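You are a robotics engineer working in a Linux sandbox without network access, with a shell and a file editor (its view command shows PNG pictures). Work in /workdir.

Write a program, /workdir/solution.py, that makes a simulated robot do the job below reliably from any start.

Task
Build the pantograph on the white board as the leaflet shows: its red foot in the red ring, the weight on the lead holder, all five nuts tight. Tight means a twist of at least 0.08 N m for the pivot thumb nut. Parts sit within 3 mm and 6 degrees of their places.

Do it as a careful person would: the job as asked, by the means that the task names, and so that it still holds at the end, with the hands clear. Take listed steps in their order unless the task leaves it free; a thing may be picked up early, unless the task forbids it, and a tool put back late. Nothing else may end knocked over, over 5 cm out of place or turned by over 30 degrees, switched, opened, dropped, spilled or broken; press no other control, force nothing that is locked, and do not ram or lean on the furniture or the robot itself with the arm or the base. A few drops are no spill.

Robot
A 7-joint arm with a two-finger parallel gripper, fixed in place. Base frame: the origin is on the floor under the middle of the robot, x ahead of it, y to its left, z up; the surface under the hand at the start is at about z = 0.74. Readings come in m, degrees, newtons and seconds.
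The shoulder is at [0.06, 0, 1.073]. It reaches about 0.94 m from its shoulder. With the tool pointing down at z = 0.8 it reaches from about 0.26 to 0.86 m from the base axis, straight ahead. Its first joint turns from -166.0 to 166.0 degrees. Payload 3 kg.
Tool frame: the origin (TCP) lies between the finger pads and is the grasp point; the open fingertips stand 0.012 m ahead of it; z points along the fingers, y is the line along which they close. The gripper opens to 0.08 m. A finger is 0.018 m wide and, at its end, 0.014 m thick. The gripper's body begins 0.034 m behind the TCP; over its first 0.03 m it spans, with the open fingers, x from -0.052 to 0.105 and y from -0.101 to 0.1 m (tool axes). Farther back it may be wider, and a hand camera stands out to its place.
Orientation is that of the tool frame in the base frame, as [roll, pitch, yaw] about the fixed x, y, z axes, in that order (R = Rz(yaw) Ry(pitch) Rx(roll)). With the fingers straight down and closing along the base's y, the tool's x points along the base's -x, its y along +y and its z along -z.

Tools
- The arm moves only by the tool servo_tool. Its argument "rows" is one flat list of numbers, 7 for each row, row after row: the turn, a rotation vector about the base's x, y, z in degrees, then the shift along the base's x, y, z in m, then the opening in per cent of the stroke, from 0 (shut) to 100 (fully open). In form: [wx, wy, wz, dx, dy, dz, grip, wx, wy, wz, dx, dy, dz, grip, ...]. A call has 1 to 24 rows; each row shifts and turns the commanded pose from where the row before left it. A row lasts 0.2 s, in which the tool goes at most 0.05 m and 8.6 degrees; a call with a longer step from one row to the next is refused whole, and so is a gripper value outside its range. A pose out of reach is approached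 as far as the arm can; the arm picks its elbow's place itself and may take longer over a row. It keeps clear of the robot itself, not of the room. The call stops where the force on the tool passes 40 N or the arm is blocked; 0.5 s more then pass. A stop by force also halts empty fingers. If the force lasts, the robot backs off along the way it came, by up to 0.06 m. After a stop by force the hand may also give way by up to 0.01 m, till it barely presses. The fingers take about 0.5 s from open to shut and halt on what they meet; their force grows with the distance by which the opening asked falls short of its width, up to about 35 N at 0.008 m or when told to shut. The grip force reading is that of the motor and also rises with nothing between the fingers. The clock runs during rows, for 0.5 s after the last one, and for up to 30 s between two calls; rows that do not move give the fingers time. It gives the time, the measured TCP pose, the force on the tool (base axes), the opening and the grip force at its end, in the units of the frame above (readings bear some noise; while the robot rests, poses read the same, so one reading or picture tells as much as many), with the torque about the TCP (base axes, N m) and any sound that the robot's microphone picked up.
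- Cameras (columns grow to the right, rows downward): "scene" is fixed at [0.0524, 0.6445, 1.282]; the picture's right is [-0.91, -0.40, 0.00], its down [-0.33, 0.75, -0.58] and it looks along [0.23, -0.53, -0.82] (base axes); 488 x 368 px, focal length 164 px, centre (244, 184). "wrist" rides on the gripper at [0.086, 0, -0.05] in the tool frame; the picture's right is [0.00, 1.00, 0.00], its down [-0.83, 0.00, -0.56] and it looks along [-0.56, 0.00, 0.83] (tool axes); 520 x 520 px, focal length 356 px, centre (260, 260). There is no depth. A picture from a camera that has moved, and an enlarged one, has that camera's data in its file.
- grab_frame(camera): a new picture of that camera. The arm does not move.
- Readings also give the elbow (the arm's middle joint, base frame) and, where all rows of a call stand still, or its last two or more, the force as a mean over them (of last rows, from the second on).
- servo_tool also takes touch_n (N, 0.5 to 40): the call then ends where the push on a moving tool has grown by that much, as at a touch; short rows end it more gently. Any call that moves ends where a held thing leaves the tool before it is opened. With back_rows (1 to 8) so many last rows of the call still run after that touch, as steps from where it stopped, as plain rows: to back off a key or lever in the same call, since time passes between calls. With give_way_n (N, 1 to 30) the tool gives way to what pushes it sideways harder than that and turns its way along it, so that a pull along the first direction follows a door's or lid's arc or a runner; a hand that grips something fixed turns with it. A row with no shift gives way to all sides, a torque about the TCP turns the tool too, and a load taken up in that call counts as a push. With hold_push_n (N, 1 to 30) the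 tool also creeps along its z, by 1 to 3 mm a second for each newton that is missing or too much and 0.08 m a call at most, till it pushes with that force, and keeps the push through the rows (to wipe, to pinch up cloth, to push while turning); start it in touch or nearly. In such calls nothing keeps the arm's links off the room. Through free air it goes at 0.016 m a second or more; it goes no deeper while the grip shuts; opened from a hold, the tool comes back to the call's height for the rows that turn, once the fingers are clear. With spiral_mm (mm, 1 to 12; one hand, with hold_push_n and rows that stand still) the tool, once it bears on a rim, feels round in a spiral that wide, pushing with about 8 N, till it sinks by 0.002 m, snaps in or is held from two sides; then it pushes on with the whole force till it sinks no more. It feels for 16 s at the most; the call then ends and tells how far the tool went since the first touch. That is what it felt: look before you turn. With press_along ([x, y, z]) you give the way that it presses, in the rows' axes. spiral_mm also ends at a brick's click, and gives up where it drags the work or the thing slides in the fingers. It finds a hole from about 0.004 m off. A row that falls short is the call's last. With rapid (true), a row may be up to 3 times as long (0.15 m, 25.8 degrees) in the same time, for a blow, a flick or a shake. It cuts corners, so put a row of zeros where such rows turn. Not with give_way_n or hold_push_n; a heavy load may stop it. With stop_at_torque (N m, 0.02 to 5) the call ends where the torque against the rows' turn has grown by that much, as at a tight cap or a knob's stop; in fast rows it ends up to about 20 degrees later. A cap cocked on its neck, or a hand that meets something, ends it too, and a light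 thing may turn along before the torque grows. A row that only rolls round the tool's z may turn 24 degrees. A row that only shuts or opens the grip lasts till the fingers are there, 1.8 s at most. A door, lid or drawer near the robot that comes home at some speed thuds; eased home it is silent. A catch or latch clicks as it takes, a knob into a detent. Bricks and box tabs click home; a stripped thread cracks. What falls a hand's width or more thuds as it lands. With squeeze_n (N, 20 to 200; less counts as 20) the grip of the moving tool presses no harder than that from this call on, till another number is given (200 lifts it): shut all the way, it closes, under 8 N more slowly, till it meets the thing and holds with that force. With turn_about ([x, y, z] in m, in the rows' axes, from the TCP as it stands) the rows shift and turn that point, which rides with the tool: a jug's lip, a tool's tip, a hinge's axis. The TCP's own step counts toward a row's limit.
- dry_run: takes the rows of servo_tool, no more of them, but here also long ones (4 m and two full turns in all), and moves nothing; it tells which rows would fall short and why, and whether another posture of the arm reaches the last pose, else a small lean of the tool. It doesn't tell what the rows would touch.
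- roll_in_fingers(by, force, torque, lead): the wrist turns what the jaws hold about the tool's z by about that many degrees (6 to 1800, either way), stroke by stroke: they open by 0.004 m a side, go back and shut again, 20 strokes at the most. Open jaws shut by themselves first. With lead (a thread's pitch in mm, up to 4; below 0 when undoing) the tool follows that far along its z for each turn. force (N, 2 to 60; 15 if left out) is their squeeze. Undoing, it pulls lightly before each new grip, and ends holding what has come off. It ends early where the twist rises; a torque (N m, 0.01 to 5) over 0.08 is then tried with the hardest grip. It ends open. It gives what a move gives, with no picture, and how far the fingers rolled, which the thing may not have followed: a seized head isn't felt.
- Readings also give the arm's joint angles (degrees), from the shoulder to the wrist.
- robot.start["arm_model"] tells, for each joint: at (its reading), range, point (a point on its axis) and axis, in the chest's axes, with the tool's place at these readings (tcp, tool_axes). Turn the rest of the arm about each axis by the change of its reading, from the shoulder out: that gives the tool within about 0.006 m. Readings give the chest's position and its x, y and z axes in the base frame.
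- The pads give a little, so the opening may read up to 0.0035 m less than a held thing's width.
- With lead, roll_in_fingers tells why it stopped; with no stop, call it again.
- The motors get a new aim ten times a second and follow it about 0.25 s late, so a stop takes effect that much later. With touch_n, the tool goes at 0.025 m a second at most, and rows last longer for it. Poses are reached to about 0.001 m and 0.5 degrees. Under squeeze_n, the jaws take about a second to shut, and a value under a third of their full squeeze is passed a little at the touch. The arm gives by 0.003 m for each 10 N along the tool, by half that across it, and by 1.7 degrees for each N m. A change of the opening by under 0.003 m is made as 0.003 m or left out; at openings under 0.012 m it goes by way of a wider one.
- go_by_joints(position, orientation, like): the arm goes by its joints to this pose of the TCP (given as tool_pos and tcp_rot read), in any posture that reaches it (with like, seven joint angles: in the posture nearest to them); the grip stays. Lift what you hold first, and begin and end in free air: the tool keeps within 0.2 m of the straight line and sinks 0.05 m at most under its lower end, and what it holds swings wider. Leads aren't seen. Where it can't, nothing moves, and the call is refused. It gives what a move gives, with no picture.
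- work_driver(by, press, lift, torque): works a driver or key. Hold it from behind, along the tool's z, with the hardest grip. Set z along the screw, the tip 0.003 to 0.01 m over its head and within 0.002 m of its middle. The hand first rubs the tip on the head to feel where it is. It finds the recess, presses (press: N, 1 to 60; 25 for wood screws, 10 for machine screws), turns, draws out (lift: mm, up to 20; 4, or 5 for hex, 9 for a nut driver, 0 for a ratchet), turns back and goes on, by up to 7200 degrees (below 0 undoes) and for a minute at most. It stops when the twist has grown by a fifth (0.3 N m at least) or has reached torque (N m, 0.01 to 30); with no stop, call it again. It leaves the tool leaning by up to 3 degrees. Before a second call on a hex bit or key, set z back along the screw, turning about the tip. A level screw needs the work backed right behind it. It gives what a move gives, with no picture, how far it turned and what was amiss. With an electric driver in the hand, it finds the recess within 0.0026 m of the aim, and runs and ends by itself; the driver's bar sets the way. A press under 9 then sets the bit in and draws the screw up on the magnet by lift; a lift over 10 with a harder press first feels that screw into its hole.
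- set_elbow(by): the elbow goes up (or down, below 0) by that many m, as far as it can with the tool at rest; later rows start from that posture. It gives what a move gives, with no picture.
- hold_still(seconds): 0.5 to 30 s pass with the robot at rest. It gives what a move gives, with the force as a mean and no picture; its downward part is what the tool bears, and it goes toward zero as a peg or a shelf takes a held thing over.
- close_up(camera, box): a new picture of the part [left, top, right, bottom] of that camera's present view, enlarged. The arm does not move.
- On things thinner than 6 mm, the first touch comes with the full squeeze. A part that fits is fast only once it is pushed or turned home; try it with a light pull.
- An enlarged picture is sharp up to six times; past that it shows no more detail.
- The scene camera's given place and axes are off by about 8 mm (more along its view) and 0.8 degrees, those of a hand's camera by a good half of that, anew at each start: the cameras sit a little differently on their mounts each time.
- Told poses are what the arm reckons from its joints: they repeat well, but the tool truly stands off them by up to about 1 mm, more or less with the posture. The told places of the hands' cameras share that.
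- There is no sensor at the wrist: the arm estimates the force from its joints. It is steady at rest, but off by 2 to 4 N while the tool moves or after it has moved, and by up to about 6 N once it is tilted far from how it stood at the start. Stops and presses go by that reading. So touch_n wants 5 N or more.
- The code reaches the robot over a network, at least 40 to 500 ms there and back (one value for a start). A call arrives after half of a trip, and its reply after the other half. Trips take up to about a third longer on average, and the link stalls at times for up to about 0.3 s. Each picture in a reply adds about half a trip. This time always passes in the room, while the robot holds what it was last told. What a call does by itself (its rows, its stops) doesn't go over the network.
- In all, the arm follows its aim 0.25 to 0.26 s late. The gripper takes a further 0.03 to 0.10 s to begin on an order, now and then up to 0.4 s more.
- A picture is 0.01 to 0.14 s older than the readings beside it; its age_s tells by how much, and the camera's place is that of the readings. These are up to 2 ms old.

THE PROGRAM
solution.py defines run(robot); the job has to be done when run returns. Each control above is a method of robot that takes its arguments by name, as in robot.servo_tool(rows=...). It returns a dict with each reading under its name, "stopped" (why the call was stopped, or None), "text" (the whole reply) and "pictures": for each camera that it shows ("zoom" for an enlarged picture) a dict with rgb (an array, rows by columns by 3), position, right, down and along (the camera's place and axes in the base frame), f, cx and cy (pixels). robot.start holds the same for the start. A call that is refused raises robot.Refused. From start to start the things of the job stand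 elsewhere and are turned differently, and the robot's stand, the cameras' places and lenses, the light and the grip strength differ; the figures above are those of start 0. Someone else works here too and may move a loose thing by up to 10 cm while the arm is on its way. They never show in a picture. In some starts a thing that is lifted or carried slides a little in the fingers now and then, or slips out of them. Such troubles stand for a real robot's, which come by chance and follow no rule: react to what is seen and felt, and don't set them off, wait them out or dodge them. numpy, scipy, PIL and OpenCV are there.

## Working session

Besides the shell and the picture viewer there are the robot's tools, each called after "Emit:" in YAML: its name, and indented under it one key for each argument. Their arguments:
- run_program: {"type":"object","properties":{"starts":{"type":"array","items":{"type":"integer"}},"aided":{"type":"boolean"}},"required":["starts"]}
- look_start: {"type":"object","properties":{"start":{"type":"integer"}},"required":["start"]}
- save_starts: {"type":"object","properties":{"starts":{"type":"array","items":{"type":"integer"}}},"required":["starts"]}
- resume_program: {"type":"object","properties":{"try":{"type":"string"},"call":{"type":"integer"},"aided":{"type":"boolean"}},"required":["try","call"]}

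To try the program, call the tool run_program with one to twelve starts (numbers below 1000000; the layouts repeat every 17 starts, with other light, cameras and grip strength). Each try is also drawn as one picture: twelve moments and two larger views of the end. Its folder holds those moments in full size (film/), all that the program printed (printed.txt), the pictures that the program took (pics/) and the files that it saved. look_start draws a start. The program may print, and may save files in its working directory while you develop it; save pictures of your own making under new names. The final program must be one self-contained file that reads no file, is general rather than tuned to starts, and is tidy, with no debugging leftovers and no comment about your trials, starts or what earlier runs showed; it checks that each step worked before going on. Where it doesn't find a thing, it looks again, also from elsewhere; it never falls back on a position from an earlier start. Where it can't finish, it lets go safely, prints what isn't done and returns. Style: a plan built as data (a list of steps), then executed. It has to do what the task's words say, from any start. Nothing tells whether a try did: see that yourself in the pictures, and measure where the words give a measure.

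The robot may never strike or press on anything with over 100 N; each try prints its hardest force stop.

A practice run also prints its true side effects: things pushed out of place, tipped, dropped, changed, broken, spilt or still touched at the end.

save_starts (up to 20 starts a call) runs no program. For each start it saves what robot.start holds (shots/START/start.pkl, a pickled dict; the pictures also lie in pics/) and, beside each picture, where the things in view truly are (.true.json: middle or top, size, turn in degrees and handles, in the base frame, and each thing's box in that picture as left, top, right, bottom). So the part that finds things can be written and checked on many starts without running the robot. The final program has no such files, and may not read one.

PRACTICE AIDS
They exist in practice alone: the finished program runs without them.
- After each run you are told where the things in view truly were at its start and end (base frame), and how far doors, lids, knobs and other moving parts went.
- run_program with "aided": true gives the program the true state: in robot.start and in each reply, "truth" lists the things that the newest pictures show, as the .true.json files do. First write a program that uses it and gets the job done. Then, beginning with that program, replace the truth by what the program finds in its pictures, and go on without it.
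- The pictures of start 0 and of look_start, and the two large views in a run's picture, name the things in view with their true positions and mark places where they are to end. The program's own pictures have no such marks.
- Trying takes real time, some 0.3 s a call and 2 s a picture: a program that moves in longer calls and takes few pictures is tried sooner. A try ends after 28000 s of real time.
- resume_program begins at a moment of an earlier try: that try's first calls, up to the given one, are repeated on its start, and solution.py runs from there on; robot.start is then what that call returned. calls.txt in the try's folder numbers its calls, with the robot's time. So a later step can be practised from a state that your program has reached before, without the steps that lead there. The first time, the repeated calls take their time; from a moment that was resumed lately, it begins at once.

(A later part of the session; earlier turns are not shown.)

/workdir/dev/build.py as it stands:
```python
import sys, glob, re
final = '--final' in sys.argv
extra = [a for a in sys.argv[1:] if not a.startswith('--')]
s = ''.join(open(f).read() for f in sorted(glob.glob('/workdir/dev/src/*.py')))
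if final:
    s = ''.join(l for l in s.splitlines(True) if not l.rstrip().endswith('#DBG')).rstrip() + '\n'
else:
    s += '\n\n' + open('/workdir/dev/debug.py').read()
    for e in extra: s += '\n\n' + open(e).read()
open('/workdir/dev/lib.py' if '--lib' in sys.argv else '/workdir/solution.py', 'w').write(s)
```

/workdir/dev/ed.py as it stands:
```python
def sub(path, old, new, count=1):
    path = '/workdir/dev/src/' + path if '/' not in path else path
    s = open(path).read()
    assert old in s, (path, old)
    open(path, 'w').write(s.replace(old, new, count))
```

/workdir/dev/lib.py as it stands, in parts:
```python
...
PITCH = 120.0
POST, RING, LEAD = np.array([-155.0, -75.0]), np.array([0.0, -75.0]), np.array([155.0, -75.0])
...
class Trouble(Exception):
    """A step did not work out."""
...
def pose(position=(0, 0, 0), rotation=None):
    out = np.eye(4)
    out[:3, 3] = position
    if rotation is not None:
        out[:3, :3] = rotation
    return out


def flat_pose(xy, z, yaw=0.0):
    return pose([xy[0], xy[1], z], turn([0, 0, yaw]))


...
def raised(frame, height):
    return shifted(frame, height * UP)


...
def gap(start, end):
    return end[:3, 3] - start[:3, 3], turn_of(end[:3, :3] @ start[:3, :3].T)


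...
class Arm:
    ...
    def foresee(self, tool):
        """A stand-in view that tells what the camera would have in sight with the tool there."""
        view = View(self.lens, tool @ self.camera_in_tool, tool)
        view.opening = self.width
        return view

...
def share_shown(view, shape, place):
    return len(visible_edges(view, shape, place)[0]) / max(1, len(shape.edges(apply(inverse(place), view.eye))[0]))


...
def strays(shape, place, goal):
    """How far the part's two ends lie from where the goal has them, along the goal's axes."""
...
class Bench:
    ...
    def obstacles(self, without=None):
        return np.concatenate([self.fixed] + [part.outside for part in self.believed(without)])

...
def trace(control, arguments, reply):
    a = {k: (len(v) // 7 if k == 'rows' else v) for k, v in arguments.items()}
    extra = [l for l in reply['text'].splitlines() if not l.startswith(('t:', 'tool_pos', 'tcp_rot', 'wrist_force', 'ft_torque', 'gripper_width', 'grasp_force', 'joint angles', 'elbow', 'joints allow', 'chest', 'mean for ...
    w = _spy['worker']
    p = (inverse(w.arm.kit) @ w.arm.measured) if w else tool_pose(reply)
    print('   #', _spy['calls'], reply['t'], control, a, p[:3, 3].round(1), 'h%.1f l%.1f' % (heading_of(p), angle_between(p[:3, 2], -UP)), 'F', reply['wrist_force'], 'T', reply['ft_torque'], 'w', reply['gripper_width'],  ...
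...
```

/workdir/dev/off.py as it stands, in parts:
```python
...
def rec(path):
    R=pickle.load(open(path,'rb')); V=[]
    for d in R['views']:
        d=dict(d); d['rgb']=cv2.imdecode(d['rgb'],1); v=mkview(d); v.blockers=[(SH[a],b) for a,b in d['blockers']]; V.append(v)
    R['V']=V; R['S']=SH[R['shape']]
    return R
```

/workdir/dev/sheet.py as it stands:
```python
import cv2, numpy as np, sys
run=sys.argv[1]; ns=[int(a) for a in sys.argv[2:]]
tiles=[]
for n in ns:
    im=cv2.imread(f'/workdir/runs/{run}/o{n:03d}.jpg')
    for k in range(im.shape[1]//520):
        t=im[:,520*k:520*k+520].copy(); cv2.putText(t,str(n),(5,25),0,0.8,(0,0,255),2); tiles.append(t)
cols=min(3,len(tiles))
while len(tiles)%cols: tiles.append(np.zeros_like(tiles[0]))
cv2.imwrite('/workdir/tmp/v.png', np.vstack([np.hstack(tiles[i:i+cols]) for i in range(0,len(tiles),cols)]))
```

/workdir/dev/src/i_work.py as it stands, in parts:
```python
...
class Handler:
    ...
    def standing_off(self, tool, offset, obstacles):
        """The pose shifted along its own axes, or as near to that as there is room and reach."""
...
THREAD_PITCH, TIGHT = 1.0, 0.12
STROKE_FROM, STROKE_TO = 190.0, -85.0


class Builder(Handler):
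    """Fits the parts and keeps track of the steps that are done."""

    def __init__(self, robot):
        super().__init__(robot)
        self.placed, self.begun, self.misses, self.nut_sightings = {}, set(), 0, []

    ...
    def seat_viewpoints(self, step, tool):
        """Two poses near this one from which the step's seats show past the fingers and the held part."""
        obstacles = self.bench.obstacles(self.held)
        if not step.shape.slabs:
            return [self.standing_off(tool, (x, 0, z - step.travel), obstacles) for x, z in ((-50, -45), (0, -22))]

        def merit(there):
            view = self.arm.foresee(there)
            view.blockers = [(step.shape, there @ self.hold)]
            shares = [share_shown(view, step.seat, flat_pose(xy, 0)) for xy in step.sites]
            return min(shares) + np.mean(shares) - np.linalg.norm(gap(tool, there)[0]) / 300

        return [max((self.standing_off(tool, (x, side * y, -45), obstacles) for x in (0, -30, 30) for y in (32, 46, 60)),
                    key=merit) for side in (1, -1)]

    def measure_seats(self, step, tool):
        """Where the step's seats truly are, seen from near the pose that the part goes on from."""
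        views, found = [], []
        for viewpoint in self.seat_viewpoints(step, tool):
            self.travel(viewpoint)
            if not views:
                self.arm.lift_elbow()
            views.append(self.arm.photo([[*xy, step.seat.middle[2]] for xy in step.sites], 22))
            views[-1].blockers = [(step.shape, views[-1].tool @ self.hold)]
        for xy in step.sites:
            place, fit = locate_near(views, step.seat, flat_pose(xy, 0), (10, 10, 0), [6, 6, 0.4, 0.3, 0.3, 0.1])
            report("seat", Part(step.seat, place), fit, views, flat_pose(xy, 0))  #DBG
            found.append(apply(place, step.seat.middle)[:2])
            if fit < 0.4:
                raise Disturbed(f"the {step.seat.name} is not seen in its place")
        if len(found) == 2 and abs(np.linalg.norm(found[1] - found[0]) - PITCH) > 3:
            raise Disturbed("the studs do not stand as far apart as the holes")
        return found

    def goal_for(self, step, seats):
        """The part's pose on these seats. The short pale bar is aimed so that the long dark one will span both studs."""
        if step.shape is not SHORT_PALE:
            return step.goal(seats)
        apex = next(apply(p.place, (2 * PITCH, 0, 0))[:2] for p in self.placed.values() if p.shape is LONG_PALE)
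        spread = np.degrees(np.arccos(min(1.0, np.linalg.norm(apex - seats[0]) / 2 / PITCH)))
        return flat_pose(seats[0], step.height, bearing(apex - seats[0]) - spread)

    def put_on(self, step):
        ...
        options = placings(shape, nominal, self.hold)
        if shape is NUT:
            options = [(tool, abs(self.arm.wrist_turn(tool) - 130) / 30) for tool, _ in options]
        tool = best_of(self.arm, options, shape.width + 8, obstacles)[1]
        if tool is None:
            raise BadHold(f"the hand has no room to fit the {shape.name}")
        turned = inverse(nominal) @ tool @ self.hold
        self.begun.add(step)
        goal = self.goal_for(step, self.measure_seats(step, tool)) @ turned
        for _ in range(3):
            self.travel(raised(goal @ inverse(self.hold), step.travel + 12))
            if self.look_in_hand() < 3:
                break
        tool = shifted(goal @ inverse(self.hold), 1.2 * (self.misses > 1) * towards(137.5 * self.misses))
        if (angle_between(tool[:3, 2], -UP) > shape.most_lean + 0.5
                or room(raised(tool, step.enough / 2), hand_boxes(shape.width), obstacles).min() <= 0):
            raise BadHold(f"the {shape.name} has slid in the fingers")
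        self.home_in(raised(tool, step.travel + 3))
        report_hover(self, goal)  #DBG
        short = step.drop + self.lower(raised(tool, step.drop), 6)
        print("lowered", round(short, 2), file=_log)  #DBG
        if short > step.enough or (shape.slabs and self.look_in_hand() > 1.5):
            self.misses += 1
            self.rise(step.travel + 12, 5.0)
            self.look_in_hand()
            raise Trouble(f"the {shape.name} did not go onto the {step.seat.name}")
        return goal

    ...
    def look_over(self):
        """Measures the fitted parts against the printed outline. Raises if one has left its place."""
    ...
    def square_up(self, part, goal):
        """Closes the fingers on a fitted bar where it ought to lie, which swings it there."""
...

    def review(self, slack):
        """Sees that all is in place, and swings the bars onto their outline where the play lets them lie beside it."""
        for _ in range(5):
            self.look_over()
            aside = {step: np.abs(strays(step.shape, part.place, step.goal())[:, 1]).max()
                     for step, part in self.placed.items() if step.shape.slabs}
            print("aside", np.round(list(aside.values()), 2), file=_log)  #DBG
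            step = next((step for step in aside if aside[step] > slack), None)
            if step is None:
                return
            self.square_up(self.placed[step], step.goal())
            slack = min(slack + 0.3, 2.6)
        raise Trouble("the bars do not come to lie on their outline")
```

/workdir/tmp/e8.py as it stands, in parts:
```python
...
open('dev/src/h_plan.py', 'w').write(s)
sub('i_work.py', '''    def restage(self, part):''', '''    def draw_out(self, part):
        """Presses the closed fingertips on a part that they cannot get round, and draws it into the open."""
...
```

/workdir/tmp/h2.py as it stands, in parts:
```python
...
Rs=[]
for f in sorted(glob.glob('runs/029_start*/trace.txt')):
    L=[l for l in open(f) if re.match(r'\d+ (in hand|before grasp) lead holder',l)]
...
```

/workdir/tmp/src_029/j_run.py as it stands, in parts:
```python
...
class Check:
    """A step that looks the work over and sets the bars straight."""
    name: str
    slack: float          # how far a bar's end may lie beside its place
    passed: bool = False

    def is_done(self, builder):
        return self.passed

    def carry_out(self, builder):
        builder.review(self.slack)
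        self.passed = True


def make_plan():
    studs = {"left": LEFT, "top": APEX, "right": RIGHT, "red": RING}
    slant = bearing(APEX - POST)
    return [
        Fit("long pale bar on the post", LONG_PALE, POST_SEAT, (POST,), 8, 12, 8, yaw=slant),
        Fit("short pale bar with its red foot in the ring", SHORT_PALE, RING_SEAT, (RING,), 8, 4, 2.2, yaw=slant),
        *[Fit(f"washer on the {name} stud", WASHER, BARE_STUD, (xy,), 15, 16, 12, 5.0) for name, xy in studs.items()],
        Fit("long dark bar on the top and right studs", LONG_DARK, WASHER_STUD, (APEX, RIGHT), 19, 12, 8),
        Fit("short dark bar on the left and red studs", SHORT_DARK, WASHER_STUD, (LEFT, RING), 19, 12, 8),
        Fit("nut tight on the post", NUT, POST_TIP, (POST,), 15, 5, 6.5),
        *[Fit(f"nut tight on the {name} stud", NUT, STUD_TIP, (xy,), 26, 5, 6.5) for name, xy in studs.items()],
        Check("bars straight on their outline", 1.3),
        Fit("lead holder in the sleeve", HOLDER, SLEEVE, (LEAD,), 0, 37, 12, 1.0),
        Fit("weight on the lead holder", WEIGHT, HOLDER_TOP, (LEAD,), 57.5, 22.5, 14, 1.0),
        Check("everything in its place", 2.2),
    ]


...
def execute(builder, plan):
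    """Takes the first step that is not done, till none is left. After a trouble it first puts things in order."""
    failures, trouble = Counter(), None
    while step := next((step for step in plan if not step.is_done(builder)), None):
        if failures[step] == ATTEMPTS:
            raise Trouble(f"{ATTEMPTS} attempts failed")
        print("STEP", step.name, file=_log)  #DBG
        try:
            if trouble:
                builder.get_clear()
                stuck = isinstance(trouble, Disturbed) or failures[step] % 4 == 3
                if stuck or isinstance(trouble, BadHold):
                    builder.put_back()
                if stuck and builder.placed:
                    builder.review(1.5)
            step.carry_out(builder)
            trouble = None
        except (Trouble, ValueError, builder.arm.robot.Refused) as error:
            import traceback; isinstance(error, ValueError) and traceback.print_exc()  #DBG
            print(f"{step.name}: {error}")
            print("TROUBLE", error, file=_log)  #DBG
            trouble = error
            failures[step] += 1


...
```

```bash
cd /workdir && cat > tmp/sq.py <<'EOF'
import glob,re,sys,numpy as np
half={'long pale bar':120,'short pale bar':60,'long dark bar':120,'short dark bar':60}
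for f in sorted(glob.glob('runs/%s_start*/trace.txt'%(sys.argv[1] if len(sys.argv)>1 else '02[79]'))):
    cur={};prev=None;sq=None;stage=''
    for l in open(f):
        if l.startswith('STEP'): stage=l[5:15]; sq=None
        m=re.match(r'\d+ review (\w+ \w+ bar) .* d \[(.*?)\] \[(.*?)\]',l)
        if m:
            d=np.array(m[2].split(),float); t=np.array(m[3].split(),float); yaw=(t[2]+90)%180-90
            cur[m[1]]=(d[1]-half[m[1]]*np.radians(yaw),d[1]+half[m[1]]*np.radians(yaw))
        if l.startswith('aside'):
            if sq: print(f[5:16],stage,sq,'%.1f -> %.1f'%(prev[sq][1],cur[sq][1]),'| ends',*['%.1f'%v[1] for v in prev.values()],'->',*['%.1f'%v[1] for v in cur.values()])
            prev=dict(cur);sq=None;after=True
        m=re.match(r'\d+ before grasp (\w+ \w+ bar)',l)
        if m and prev and after: sq=m[1]; after=False
EOF
python3 tmp/sq.py
```

```text
027_start55 bars strai long pale bar -5.3 -> -1.2 | ends -5.3 -6.1 -0.8 0.2 -> -1.2 -2.2 -0.7 0.3
027_start55 bars strai short pale bar -2.2 -> 0.1 | ends -1.2 -2.2 -0.7 0.3 -> -0.9 0.1 -0.6 0.3
027_start56 bars strai long pale bar -4.7 -> -0.7 | ends -4.7 -5.4 0.1 0.0 -> -0.7 -0.7 0.3 0.7
027_start57 bars strai long pale bar -4.8 -> 0.7 | ends -4.8 -5.5 -1.6 -0.5 -> 0.7 -0.4 -0.8 -0.3
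027_start58 nut tight  long pale bar -3.7 -> -0.4 | ends -3.7 -4.1 0.9 0.5 -> -0.4 0.0 1.1 0.6
027_start58 nut tight  long pale bar -4.3 -> 0.5 | ends -4.3 -5.1 0.9 -0.2 -> 0.5 0.8 1.1 0.0
027_start60 bars strai long pale bar -5.0 -> 1.2 | ends -5.0 -5.4 -1.7 1.0 -> 1.2 0.5 -1.3 0.9
027_start61 nut tight  long pale bar -4.6 -> 0.2 | ends -4.6 -5.7 0.4 0.6 -> 0.2 -0.9 0.8 0.5
027_start63 nut tight  long pale bar -7.9 -> -1.3 | ends -7.9 -7.9 0.8 -0.1 -> -1.3 -1.9 0.8 0.5
027_start63 nut tight  short pale bar -1.9 -> 1.4 | ends -1.3 -1.9 0.8 0.5 -> 0.3 1.4 0.8 0.6
027_start66 washer on  short pale bar 1.5 -> 0.8 | ends 1.3 1.5 -> 1.4 0.8
029_start51 bars strai long pale bar -5.0 -> -0.9 | ends -5.0 -5.6 -0.9 0.3 -> -0.9 -1.7 -0.7 0.7
029_start51 bars strai short pale bar -1.7 -> -0.5 | ends -0.9 -1.7 -0.7 0.7 -> -0.2 -0.5 -1.0 0.5
029_start51 everything long pale bar -2.3 -> -1.6 | ends -2.3 -2.6 -1.6 0.9 -> -1.6 -2.5 -1.3 0.2
029_start54 bars strai long pale bar -4.5 -> 0.2 | ends -4.5 -5.4 -1.1 -0.4 -> 0.2 -1.0 -0.7 0.4
029_start58 long dark  long pale bar 1.5 -> 0.6 | ends 1.5 -1.3 -> 0.6 -1.7
029_start58 nut tight  long pale bar -5.0 -> -0.9 | ends -5.0 -6.3 2.2 -0.2 -> -0.9 -1.2 2.4 0.3
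029_start58 nut tight  long dark bar 2.4 -> 0.6 | ends -0.9 -1.2 2.4 0.3 -> -0.6 -1.3 0.6 0.3
029_start58 bars strai long pale bar -2.7 -> -1.1 | ends -2.7 -3.1 -1.2 -0.6 -> -1.1 -2.3 -0.8 -0.3
029_start58 bars strai short pale bar -2.3 -> -2.2 | ends -1.1 -2.3 -0.8 -0.3 -> -1.1 -2.2 -1.0 -0.3
029_start58 bars strai short pale bar -2.2 -> -1.4 | ends -1.1 -2.2 -1.0 -0.3 -> -1.1 -1.4 -0.9 -0.5
029_start58 lead holde short pale bar -1.7 -> 0.4 | ends -1.2 -1.7 -0.9 -0.5 -> -0.5 0.4 -1.3 -0.4
029_start59 nut tight  long pale bar -4.3 -> -0.8 | ends -4.3 -5.4 0.3 0.6 -> -0.8 -1.1 0.5 1.1
029_start60 bars strai long pale bar -5.0 -> 0.2 | ends -5.0 -5.4 -0.2 1.1 -> 0.2 -1.0 0.2 0.9
029_start61 bars strai long pale bar -4.1 -> -0.7 | ends -4.1 -5.2 -1.2 0.3 -> -0.7 -1.1 -1.2 -0.0
029_start61 everything long pale bar -3.1 -> 1.5 | ends -3.1 -3.3 -2.4 0.1 -> 1.5 0.9 -2.1 0.4
029_start63 long dark  long pale bar 2.3 -> -1.1 | ends 2.3 0.1 -> -1.1 -0.2
029_start63 bars strai long pale bar -4.4 -> -1.6 | ends -4.4 -5.7 -0.3 0.1 -> -1.6 -2.4 -0.4 0.4
029_start63 bars strai short pale bar -2.4 -> -0.4 | ends -1.6 -2.4 -0.4 0.4 -> -1.3 -0.4 -0.6 -0.0
029_start66 bars strai long pale bar -4.2 -> -0.3 | ends -4.2 -5.4 -0.9 -0.3 -> -0.3 -1.6 -0.6 0.6
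029_start66 bars strai short pale bar -1.6 -> 0.3 | ends -0.3 -1.6 -0.6 0.6 -> -0.3 0.3 -0.6 0.5
029_start67 bars strai long pale bar -4.6 -> -1.4 | ends -4.6 -5.7 -1.0 -0.2 -> -1.4 -1.8 -1.0 0.0
029_start67 bars strai short pale bar -1.8 -> -1.7 | ends -1.4 -1.8 -1.0 0.0 -> -1.1 -1.7 -0.9 -0.1
029_start67 everything long pale bar -3.3 -> -0.3 | ends -3.3 -3.5 1.4 0.6 -> -0.3 -1.8 1.7 0.5
029_start68 bars strai long pale bar -4.5 -> -1.2 | ends -4.5 -4.9 -0.7 -0.1 -> -1.2 -0.6 -0.6 0.2
029_start70 bars strai long pale bar -3.4 -> -0.7 | ends -3.4 -3.8 -0.9 -0.2 -> -0.7 -1.2 -0.9 0.2
029_start79 bars strai long pale bar -4.3 -> -0.4 | ends -4.3 -5.4 -0.6 0.0 -> -0.4 -0.5 -0.3 0.5
```

```bash
cd /workdir && awk '/^294 /{f=1} /^325 /{f=0} f' runs/029_start58/trace.txt | grep -v review | cut -c1-150 | grep -v "set_elbow" | awk '!/^   #/ || ++n<40' | sed 's/ F \[.*w / w /' | head -70
```

```text
294 in hand lead holder fit 0.75 at [-35.2  37.6  51.6] yaw -4.35 tilt 91.6 d [ 2.43 -0.16 -1.23] [-0.14 -1.53 -0.  ] ERR [ 1.5 -0.2  0.2] tilt 90
   # 1272 1849.3 servo_tool {'rows': 19} [ 401.2 -113.6   47.8] h60.5 l2.1 w 0.0109 32.1 q 24 -19 -21 
   # 1273 1852.9 servo_tool {'rows': 15, 'touch_n': 6} [ 401.9 -113.6    3.7] h60.1 l1.7 w 0.0109 31.4 q 24 -1
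   # 1274 1853.8 servo_tool {'rows': 1} [ 401.6 -113.7    3.4] h60.1 l1.7 w 0.0196 0.2 q 24 -18 -22 
   # 1275 1855.4 servo_tool {'rows': 5} [ 401.1 -113.7   48.5] h60.1 l1.7 w 0.0196 0.0 q 25 -19 -21 
   # 1276 1856.6 servo_tool {'rows': 1} [ 401.4 -113.7   48. ] h60.1 l1.7 w 0.0798 0.1 q 25 -19 -21 
   # 1277 1858.2 servo_tool {'rows': 5} [417.2 -99.8 119.7] h50.7 l30.1 w 0.0798 0.0 q 19 -21 -7 
   # 1279 1862.1 servo_tool {'rows': 15} [ 392.6 -104.8  129.6] h-34.0 l0.3 w 0.0798 0.0 q 43 -39 68 
295 inspect lead holder fit 0.76 at [419.3 -84.1  -4.7] yaw -29.84 tilt 89.8 ERR [-0.3 -1.4 -0.7] tilt 90
   # 1282 1866.6 servo_tool {'rows': 1} [ 392.5 -105.5  130.4] h-33.9 l0.1 w 0.0252 0.0 q 22 -15 80 
   # 1283 1870.5 servo_tool {'rows': 16} [ 401.5 -115.    91.6] h60.1 l26.8 w 0.0252 0.1 q -9 12 1 
296 before grasp lead holder fit 0.77 at [419.8 -84.4  -5.7] yaw -29.85 tilt 89.7 d [-0.05 -1.17  0.04] [-0.02 -0.   -0.  ] ERR [ 0.1 -1.8 -1.8] tilt 
   # 1285 1871.7 servo_tool {'rows': 2} [ 395.4 -126.2   46.4] h60.2 l26.8 w 0.0252 0.1 q -6 8 2 
   # 1286 1872.9 servo_tool {'rows': 3} [ 395.4 -125.9   20. ] h60.2 l26.8 w 0.0252 0.0 q -4 6 1 
   # 1287 1874.4 servo_tool {'rows': 5, 'touch_n': 8} [ 395.4 -126.     5.6] h59.8 l27.0 w 0.0252 0.1 q -3 5 
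   # 1288 1875.4 servo_tool {'rows': 1, 'squeeze_n': 200} [ 395.1 -125.8    5.5] h59.8 l27.0 w 0.0109 31.5 q 
   # 1289 1877.6 servo_tool {'rows': 8} [ 395.  -126.5   51.2] h59.9 l27.0 w 0.0109 31.8 q -6 9 2 
297 in hand lead holder fit 0.77 at [419.3 -84.8  38.5] yaw 56.68 tilt 86.8 d [ 0.84  0.02 -0.04] [-0.11  2.94  0.  ] ERR [ 0.2 -1.3 -0.5] tilt 90
   # 1291 1881.8 servo_tool {'rows': 15} [155.6 -64.5 100.8] h89.7 l59.9 w 0.0109 31.9 q 24 17 -4 
   # 1293 1882.7 servo_tool {'rows': 1} [155.3 -64.7 100.4] h89.8 l59.8 w 0.0109 31.9 q 24 17 -4 
298 seat sleeve fit 0.00 at [157.4 -82.2   0. ] yaw 0.00 tilt 0.0 d [ 2.4 -7.2  0. ] [0. 0. 0.]
TROUBLE the sleeve is not seen in its place
STEP lead holder in the sleeve
   # 1295 1886.5 servo_tool {'rows': 15} [ 395.2 -126.4   51.4] h59.5 l27.0 w 0.0109 31.8 q -6 7 4 
   # 1296 1890.3 servo_tool {'rows': 16, 'touch_n': 6} [ 395.2 -125.8    6.4] h59.5 l26.9 w 0.0109 31.7 q -2 
   # 1297 1891.2 servo_tool {'rows': 1} [ 395.2 -125.8    6.5] h59.5 l26.8 w 0.0199 0.1 q -2 4 4 
   # 1298 1892.8 servo_tool {'rows': 5} [ 394.7 -125.8   51.1] h59.5 l26.8 w 0.0199 0.0 q -5 7 4 
   # 1299 1894.0 servo_tool {'rows': 1} [ 394.8 -125.8   51.1] h59.5 l26.8 w 0.0801 0.0 q -5 7 4 
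   # 1300 1897.8 servo_tool {'rows': 16} [ -0.7  25.9 234.5] h-268.9 l29.8 w 0.0801 0.0 q 27 29 9 
registered [-0.69 -0.28  0.  ]
aside [1.22 1.73 1.08 0.64]
   # 1307 1900.6 servo_tool {'rows': 1} [ -0.1  26.4 234.1] h-268.9 l29.9 w 0.042 0.1 q 27 29 9 
   # 1308 1903.0 servo_tool {'rows': 9} [82.3 22.5 85.6] h49.8 l0.0 w 0.042 0.1 q 20 20 44 
308 before grasp short pale bar fit 0.94 at [ -0.3 -75.8   8.1] yaw 48.81 tilt 0.2 d [ 0.01 -0.81  0.12] [-0.   -0.01  0.25] ERR [ 0.1 -0.7 -0.6] yaw 
   # 1310 1904.4 servo_tool {'rows': 3} [ 50.6 -15.   40.5] h49.9 l0.2 w 0.042 0.1 q 23 18 49 
   # 1311 1905.2 servo_tool {'rows': 1} [ 50.3 -15.3  29.2] h49.9 l0.1 w 0.042 0.0 q 23 17 50 
   # 1312 1906.8 servo_tool {'rows': 5, 'touch_n': 8} [ 50.3 -15.1  15.2] h49.9 l0.1 w 0.042 0.0 q 24 16 50 
   # 1313 1908.0 servo_tool {'rows': 1} [ 50.3 -15.1  15.1] h49.9 l0.1 w 0.0381 0.1 q 24 16 50 
   # 1314 1908.8 servo_tool {'rows': 1} [ 50.3 -15.1  15.1] h49.9 l0.1 w 0.0339 0.0 q 24 16 50 
   # 1315 1909.6 servo_tool {'rows': 1} [ 50.3 -15.1  15.1] h49.9 l0.1 w 0.0301 0.1 q 24 16 50 
   # 1316 1910.8 servo_tool {'rows': 1} [ 50.3 -15.1  15.1] h49.9 l0.1 w 0.0259 0.0 q 24 16 50 
   # 1317 1911.6 servo_tool {'rows': 1} [ 50.4 -15.2  15.2] h49.9 l0.1 w 0.022 0.6 q 24 16 50 
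   # 1318 1912.6 servo_tool {'rows': 1} [ 50.4 -15.2  15.2] h49.9 l0.1 w 0.042 0.0 q 24 16 50 
   # 1319 1914.1 servo_tool {'rows': 5} [ 50.8 -15.8  59.7] h49.9 l0.1 w 0.042 0.1 q 22 19 48 
   # 1320 1915.1 servo_tool {'rows': 1} [ 50.8 -15.6  59.8] h49.9 l0.1 w 0.0801 0.1 q 22 19 48 
   # 1321 1917.5 servo_tool {'rows': 9} [ -1.2  25.8 235.2] h-268.9 l29.7 w 0.0801 0.0 q 26 31 10 
registered [ 0.91 -0.4   0.  ]
aside [0.55 0.83 1.35 0.79]
   # 1329 1921.4 servo_tool {'rows': 1} [ -1.5  26.3 234.8] h-269.1 l30.0 w 0.0801 0.1 q 32 21 7 
   # 1330 1923.4 servo_tool {'rows': 7} [163.8 -43.2 173.5] h74.4 l30.0 w 0.0801 0.1 q 18 14 5 
   # 1332 1927.3 servo_tool {'rows': 15} [143.1 -72.5 142. ] h-10.4 l0.5 w 0.0801 0.1 q 27 4 87 
318 find seated lead holder fit 0.12 at [154.  -79.3   4.4] yaw -0.00 tilt 0.3
319 inspect lead holder fit 0.68 at [420.2 -83.9  -3.9] yaw -30.36 tilt 90.5 ERR [ 0.8 -1.7 -0.4] tilt 90
320 before grasp lead holder fit 0.75 at [420.  -83.8  -4.7] yaw -30.64 tilt 90.5 d [-0.82 -0.43  0.09] [-0.14 -0.24 -0.  ] ERR [ 0.3 -1.5 -1.2] tilt 
321 in hand lead holder fit 0.81 at [419.1 -83.4  41.1] yaw -103.83 tilt 90.1 d [1.51 0.05 0.01] [ 0.27  0.45 -0.  ] ERR [-0.4 -1.2 -0.1] tilt 90
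322 seat sleeve fit 0.77 at [154.2 -75.7  -0. ] yaw -0.00 tilt 0.1 d [-0.85 -0.7  -0.  ] [ 0.04 -0.06  0.  ]
323 in hand lead holder fit 0.82 at [154.8 -75.6  48.7] yaw 44.72 tilt 0.2 d [-0.01  0.01  0.1 ] [ 0.09  0.07 -0.  ] ERR [ 0.7 -0.8  1.4] tilt 0
hover miss [ 0.03  0.52 40.23] [-0.06  0.17  0.19]
lowered 3.2
324 seated lead holder fit 0.74 at [152.7 -76.2   0.9] yaw 45.00 tilt 0.1 d [-1.34  0.78  0.86] [-0.13  0.05  0.  ] ERR [ 0.7 -0.5  0.6] tilt 0
STEP weight on the lead holder
```

```bash
cd /workdir && python3 dev/sheet.py 029_start58 297 298 321 322 && python3 -c "
import cv2; im=cv2.imread('tmp/v.png'); cv2.imwrite('tmp/v.png', cv2.resize(im,None,fx=0.6,fy=0.6,interpolation=cv2.INTER_AREA))"
```

```text
(no output)
```

View /workdir/tmp/v.png

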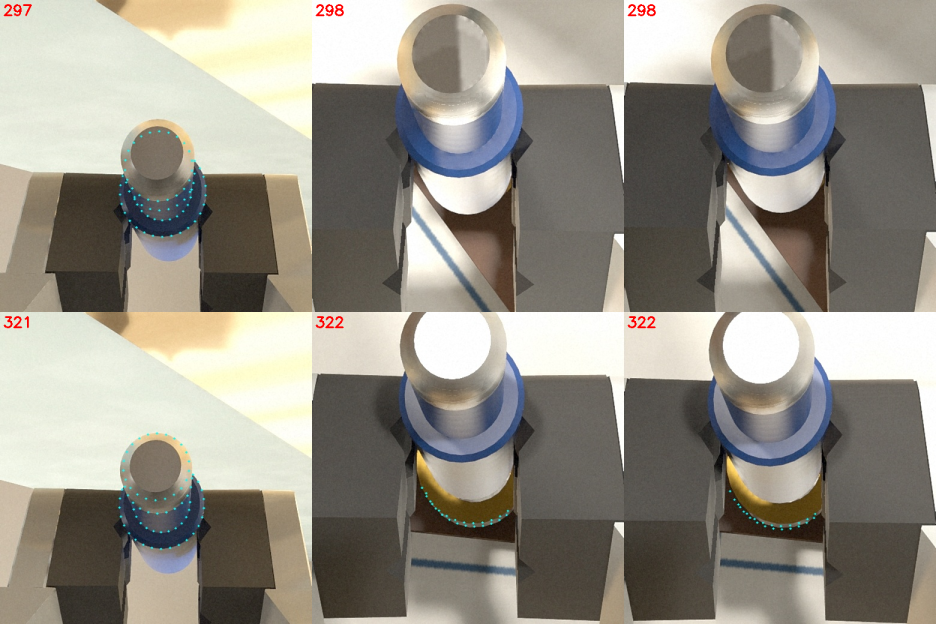

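```bash
cd /workdir && PYTHONPATH=dev python3 - <<'EOF'
from ed import sub
sub('i_work.py', '''        obstacles = self.bench.obstacles(self.held)
        if not step.shape.slabs:
            return [self.standing_off(tool, (x, 0, z - step.travel), obstacles) for x, z in ((-50, -45), (0, -22))]

        def merit(there):
            view = self.arm.foresee(there)
            view.blockers = [(step.shape, there @ self.hold)]
            shares = [share_shown(view, step.seat, flat_pose(xy, 0)) for xy in step.sites]
            return min(shares) + np.mean(shares) - np.linalg.norm(gap(tool, there)[0]) / 300

        return [max((self.standing_off(tool, (x, side * y, -45), obstacles) for x in (0, -30, 30) for y in (32, 46, 60)),
                    key=merit) for side in (1, -1)]
''', '''        standing_off = partial(self.standing_off, obstacles=self.bench.obstacles(self.held))

        def merit(there):
            view = self.arm.foresee(there)
            view.blockers = [(step.shape, there @ self.hold)]
            shares = [share_shown(view, step.seat, flat_pose(xy, 0)) for xy in step.sites]
            return min(shares) + np.mean(shares) - np.linalg.norm(gap(tool, there)[0]) / 300

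        def beside(side):
            over = tool if step.shape.slabs else raised(tool, step.travel)
            return max((standing_off(over, (x, side * y, -45)) for x in (0, -30, 30) for y in (32, 46, 60)), key=merit)

        if step.shape.slabs:
            return [beside(1), beside(-1)]
        in_line = [standing_off(tool, (x, 0, z - step.travel)) for x, z in ((-50, -45), (0, -22))]
        return [there if merit(there) > 0.4 else beside(side) for there, side in zip(in_line, (1, -1))]
''')
sub('i_work.py', '''        if len(found) == 2 and abs(np.linalg.norm(found[1] - found[0]) - PITCH) > 3:
            raise Disturbed''', '''        if misfit(found) > 3:
            raise Disturbed''')
sub('i_work.py', '''        goal = self.goal_for(step, self.measure_seats(step, tool)) @ turned
''', '''        seats = self.measure_seats(step, tool)
        goal = self.goal_for(step, seats) @ turned
''')
sub('i_work.py', '''            raise Trouble(f"the {shape.name} did not go onto the {step.seat.name}")''',
'''            raise (Disturbed if misfit(seats) > 1.2 else Trouble)(f"the {shape.name} did not go onto the {step.seat.name}")''')
sub('i_work.py', '''STROKE_FROM, STROKE_TO = 190.0, -85.0

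''', '''STROKE_FROM, STROKE_TO = 190.0, -85.0
SLACK, MOST_SLACK, SPRING_BACK = 1.3, 2.6, 0.5


def misfit(seats):
    """By how much two studs stand farther apart, or nearer, than a bar's holes."""
    return abs(np.linalg.norm(seats[1] - seats[0]) - PITCH) if len(seats) == 2 else 0.0

''')
sub('i_work.py', '''    def review(self, slack):
        """Sees that all is in place, and swings the bars onto their outline where the play lets them lie beside it."""
        for _ in range(5):
            self.look_over()
            aside = {step: np.abs(strays(step.shape, part.place, step.goal())[:, 1]).max()
                     for step, part in self.placed.items() if step.shape.slabs}
            print("aside", np.round(list(aside.values()), 2), file=_log)  #DBG
            step = next((step for step in aside if aside[step] > slack), None)
            if step is None:
                return
            self.square_up(self.placed[step], step.goal())
            slack = min(slack + 0.3, 2.6)
''', '''    def review(self):
        """Sees that all is in place, and swings the bars onto their outline where the play lets them lie beside it."""
        for slack in np.linspace(SLACK, MOST_SLACK, 8):
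            self.look_over()
            aside = {step: max(strays(step.shape, part.place, step.goal())[:, 1], key=abs)
                     for step, part in self.placed.items() if step.shape.slabs}
            print("aside", np.round(list(aside.values()), 2), file=_log)  #DBG
            step = next((step for step in aside if abs(aside[step]) > slack), None)
            if step is None:
                return
            self.square_up(self.placed[step], step.goal() @ pose((0, -SPRING_BACK * np.sign(aside[step]), 0)))
''')
sub('j_run.py', '''    slack: float          # how far a bar's end may lie beside its place
''', '')
sub('j_run.py', 'builder.review(self.slack)', 'builder.review()')
sub('j_run.py', 'builder.review(1.5)', 'builder.review()')
sub('j_run.py', 'Check("bars straight on their outline", 1.3)', 'Check("bars straight on their outline")')
sub('j_run.py', 'Check("everything in its place", 2.2)', 'Check("everything in its place")')
EOF
python3 dev/build.py --lib && cat > tmp/sv.py <<'EOF'
import sys,glob,re; sys.path.insert(0,'dev')
from off import *
from collections import defaultdict
D=defaultdict(list)
for f in sorted(glob.glob('runs/029_start*/trace.txt')):
    for l in open(f):
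        m=re.match(r'\d+ seat (.*?) fit',l)
        if m:
            R=rec(f.replace('trace.txt','r%s.pkl'%l[:3]))
            D[m[1]].append([share_shown(v,R['S'],R['before']) for v in R['V']])
for k,v in D.items(): v=np.array(v); print(k,len(v),'min',v.min(0).round(2),'p10',np.percentile(v,10,axis=0).round(2),'med',np.median(v,0).round(2))
EOF
python3 tmp/sv.py
```

```text
post 12 min [1. 1.] p10 [1. 1.] med [1. 1.]
ring 12 min [1.   0.93] p10 [1. 1.] med [1. 1.]
stud 49 min [1. 1.] p10 [1. 1.] med [1. 1.]
stud with its washer 56 min [0.6  0.73] p10 [0.79 0.84] med [1. 1.]
post in its hole 12 min [1. 1.] p10 [1. 1.] med [1. 1.]
stud in its hole 47 min [1. 1.] p10 [1. 1.] med [1. 1.]
sleeve 11 min [0.35 0.33] p10 [0.38 0.36] med [1. 1.]
lead holder's top 12 min [1. 1.] p10 [1. 1.] med [1. 1.]
```

```bash
cd /workdir && PYTHONPATH=dev python3 - <<'EOF'
from ed import sub
sub('i_work.py', 'merit(there) > 0.4 else', 'merit(there) > 1.2 else')
sub('j_run.py', '(LEAD,), 57.5, 22.5, 14, 1.0)', '(LEAD,), 58, 22, 14, 0.7)')
EOF
cat dev/mkdrop.py; python3 dev/names.py 2>&1 | tail -20
```

```text
"""usage: mkdrop.py 51:LP1,SD1 58:W1,W3,N2,H1,G1 ...  -> tmp/x_drop.py (practice-only fault injection)"""
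import sys, pickle
cfg = {}
for a in sys.argv[1:]:
    s, items = a.split(':')
    f = pickle.load(open(f'/workdir/shots/{s}/start.pkl', 'rb'))['tool_pos']
    cfg[tuple(f)] = (int(s), [i for i in items.split(',') if i])
open('/workdir/tmp/x_drop.py', 'w').write('_CFG = %r\n' % cfg + '''
_code = {LONG_PALE: 'LP', SHORT_PALE: 'SP', LONG_DARK: 'LD', SHORT_DARK: 'SD', WASHER: 'W', NUT: 'N', HOLDER: 'H', WEIGHT: 'G'}
_drop = dict(rows=None, takes=Counter(), rng=None)
_take = Handler.take
def _take2(self, part, grasp):
    seed, items = next((v for k, v in _CFG.items() if np.linalg.norm(np.subtract(k, self.arm.robot.start['tool_pos'])) < 0.002), (0, []))
    _drop['rng'] = _drop['rng'] or np.random.default_rng(seed)
    _drop['takes'][part.shape] += 1
    _drop['rows'] = int(_drop['rng'].integers(2, 20)) if _code[part.shape] + str(_drop['takes'][part.shape]) in items else None
    return _take(self, part, grasp)
Handler.take = _take2
_follow = Arm.follow
def _follow2(self, poses, **options):
    w = _spy['worker']
    if _drop['rows'] is not None and w.held and self.opening == 0 and not options:
        k = _drop['rows']
        if k < len(poses):
            _drop['rows'] = None
            k = min(k, 20)
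            rows, way = [], [self.commanded] + [self.kit @ t for t in poses[:k + 2]]
            for i, (shift, twist) in enumerate(map(gap, way, way[1:])):
                rows += [*twist, *shift / 1000, 0.0 if i < k else (w.held_width + 8) / 0.8]
            self.call("servo_tool", rows=[float(v) for v in rows])
            self.commanded = self.measured.copy()
            _follow(self, [self.aim])
            print('FORCED DROP', w.held.shape.name, self.tool[:3, 3].round(), file=_log); print('forced drop', w.held.shape.name, self.tool[:3, 3].round())
            return 'the held thing left the tool'
        _drop['rows'] -= len(poses)
    return _follow(self, poses, **options)
Arm.follow = _follow2
''')

unused local roll in settled
unused local pitches in raised_up
unused local shape in loose
unused local ranked in believed
unused local shape in believed
unused local rival in confirm
unused local score in explained
unused local goal in placings
unused local best in free_places
unused local level in set_downs
unused local inward in travel
unused local avoid in look
unused local merit in seat_viewpoints
unused local nut in start_thread
unused local builder in is_done
unused local shapes in restore
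unused globals ['copy', 'os', 'restore', 'run', 'state_of']
unused members []
unknown members ['__dict__']
long lines [605, 1542, 1802, 1940, 2123, 2376, 2379, 2388, 2397, 2398, 2403, 2406, 2409, 2414, 2417, 2418, 2424, 2439, 2441, 2445, 2448, 2465]
```

```bash
cd /workdir && python3 dev/mkdrop.py 60:H1 58:H1,G1,SD1 66:H1,H2,LD1 55:H1,N2,SP1 57:N1,N3,LP1,G1 && python3 dev/build.py tmp/x_drop.py && cp -r dev/src tmp/src_030
```

```text
(no output)
```

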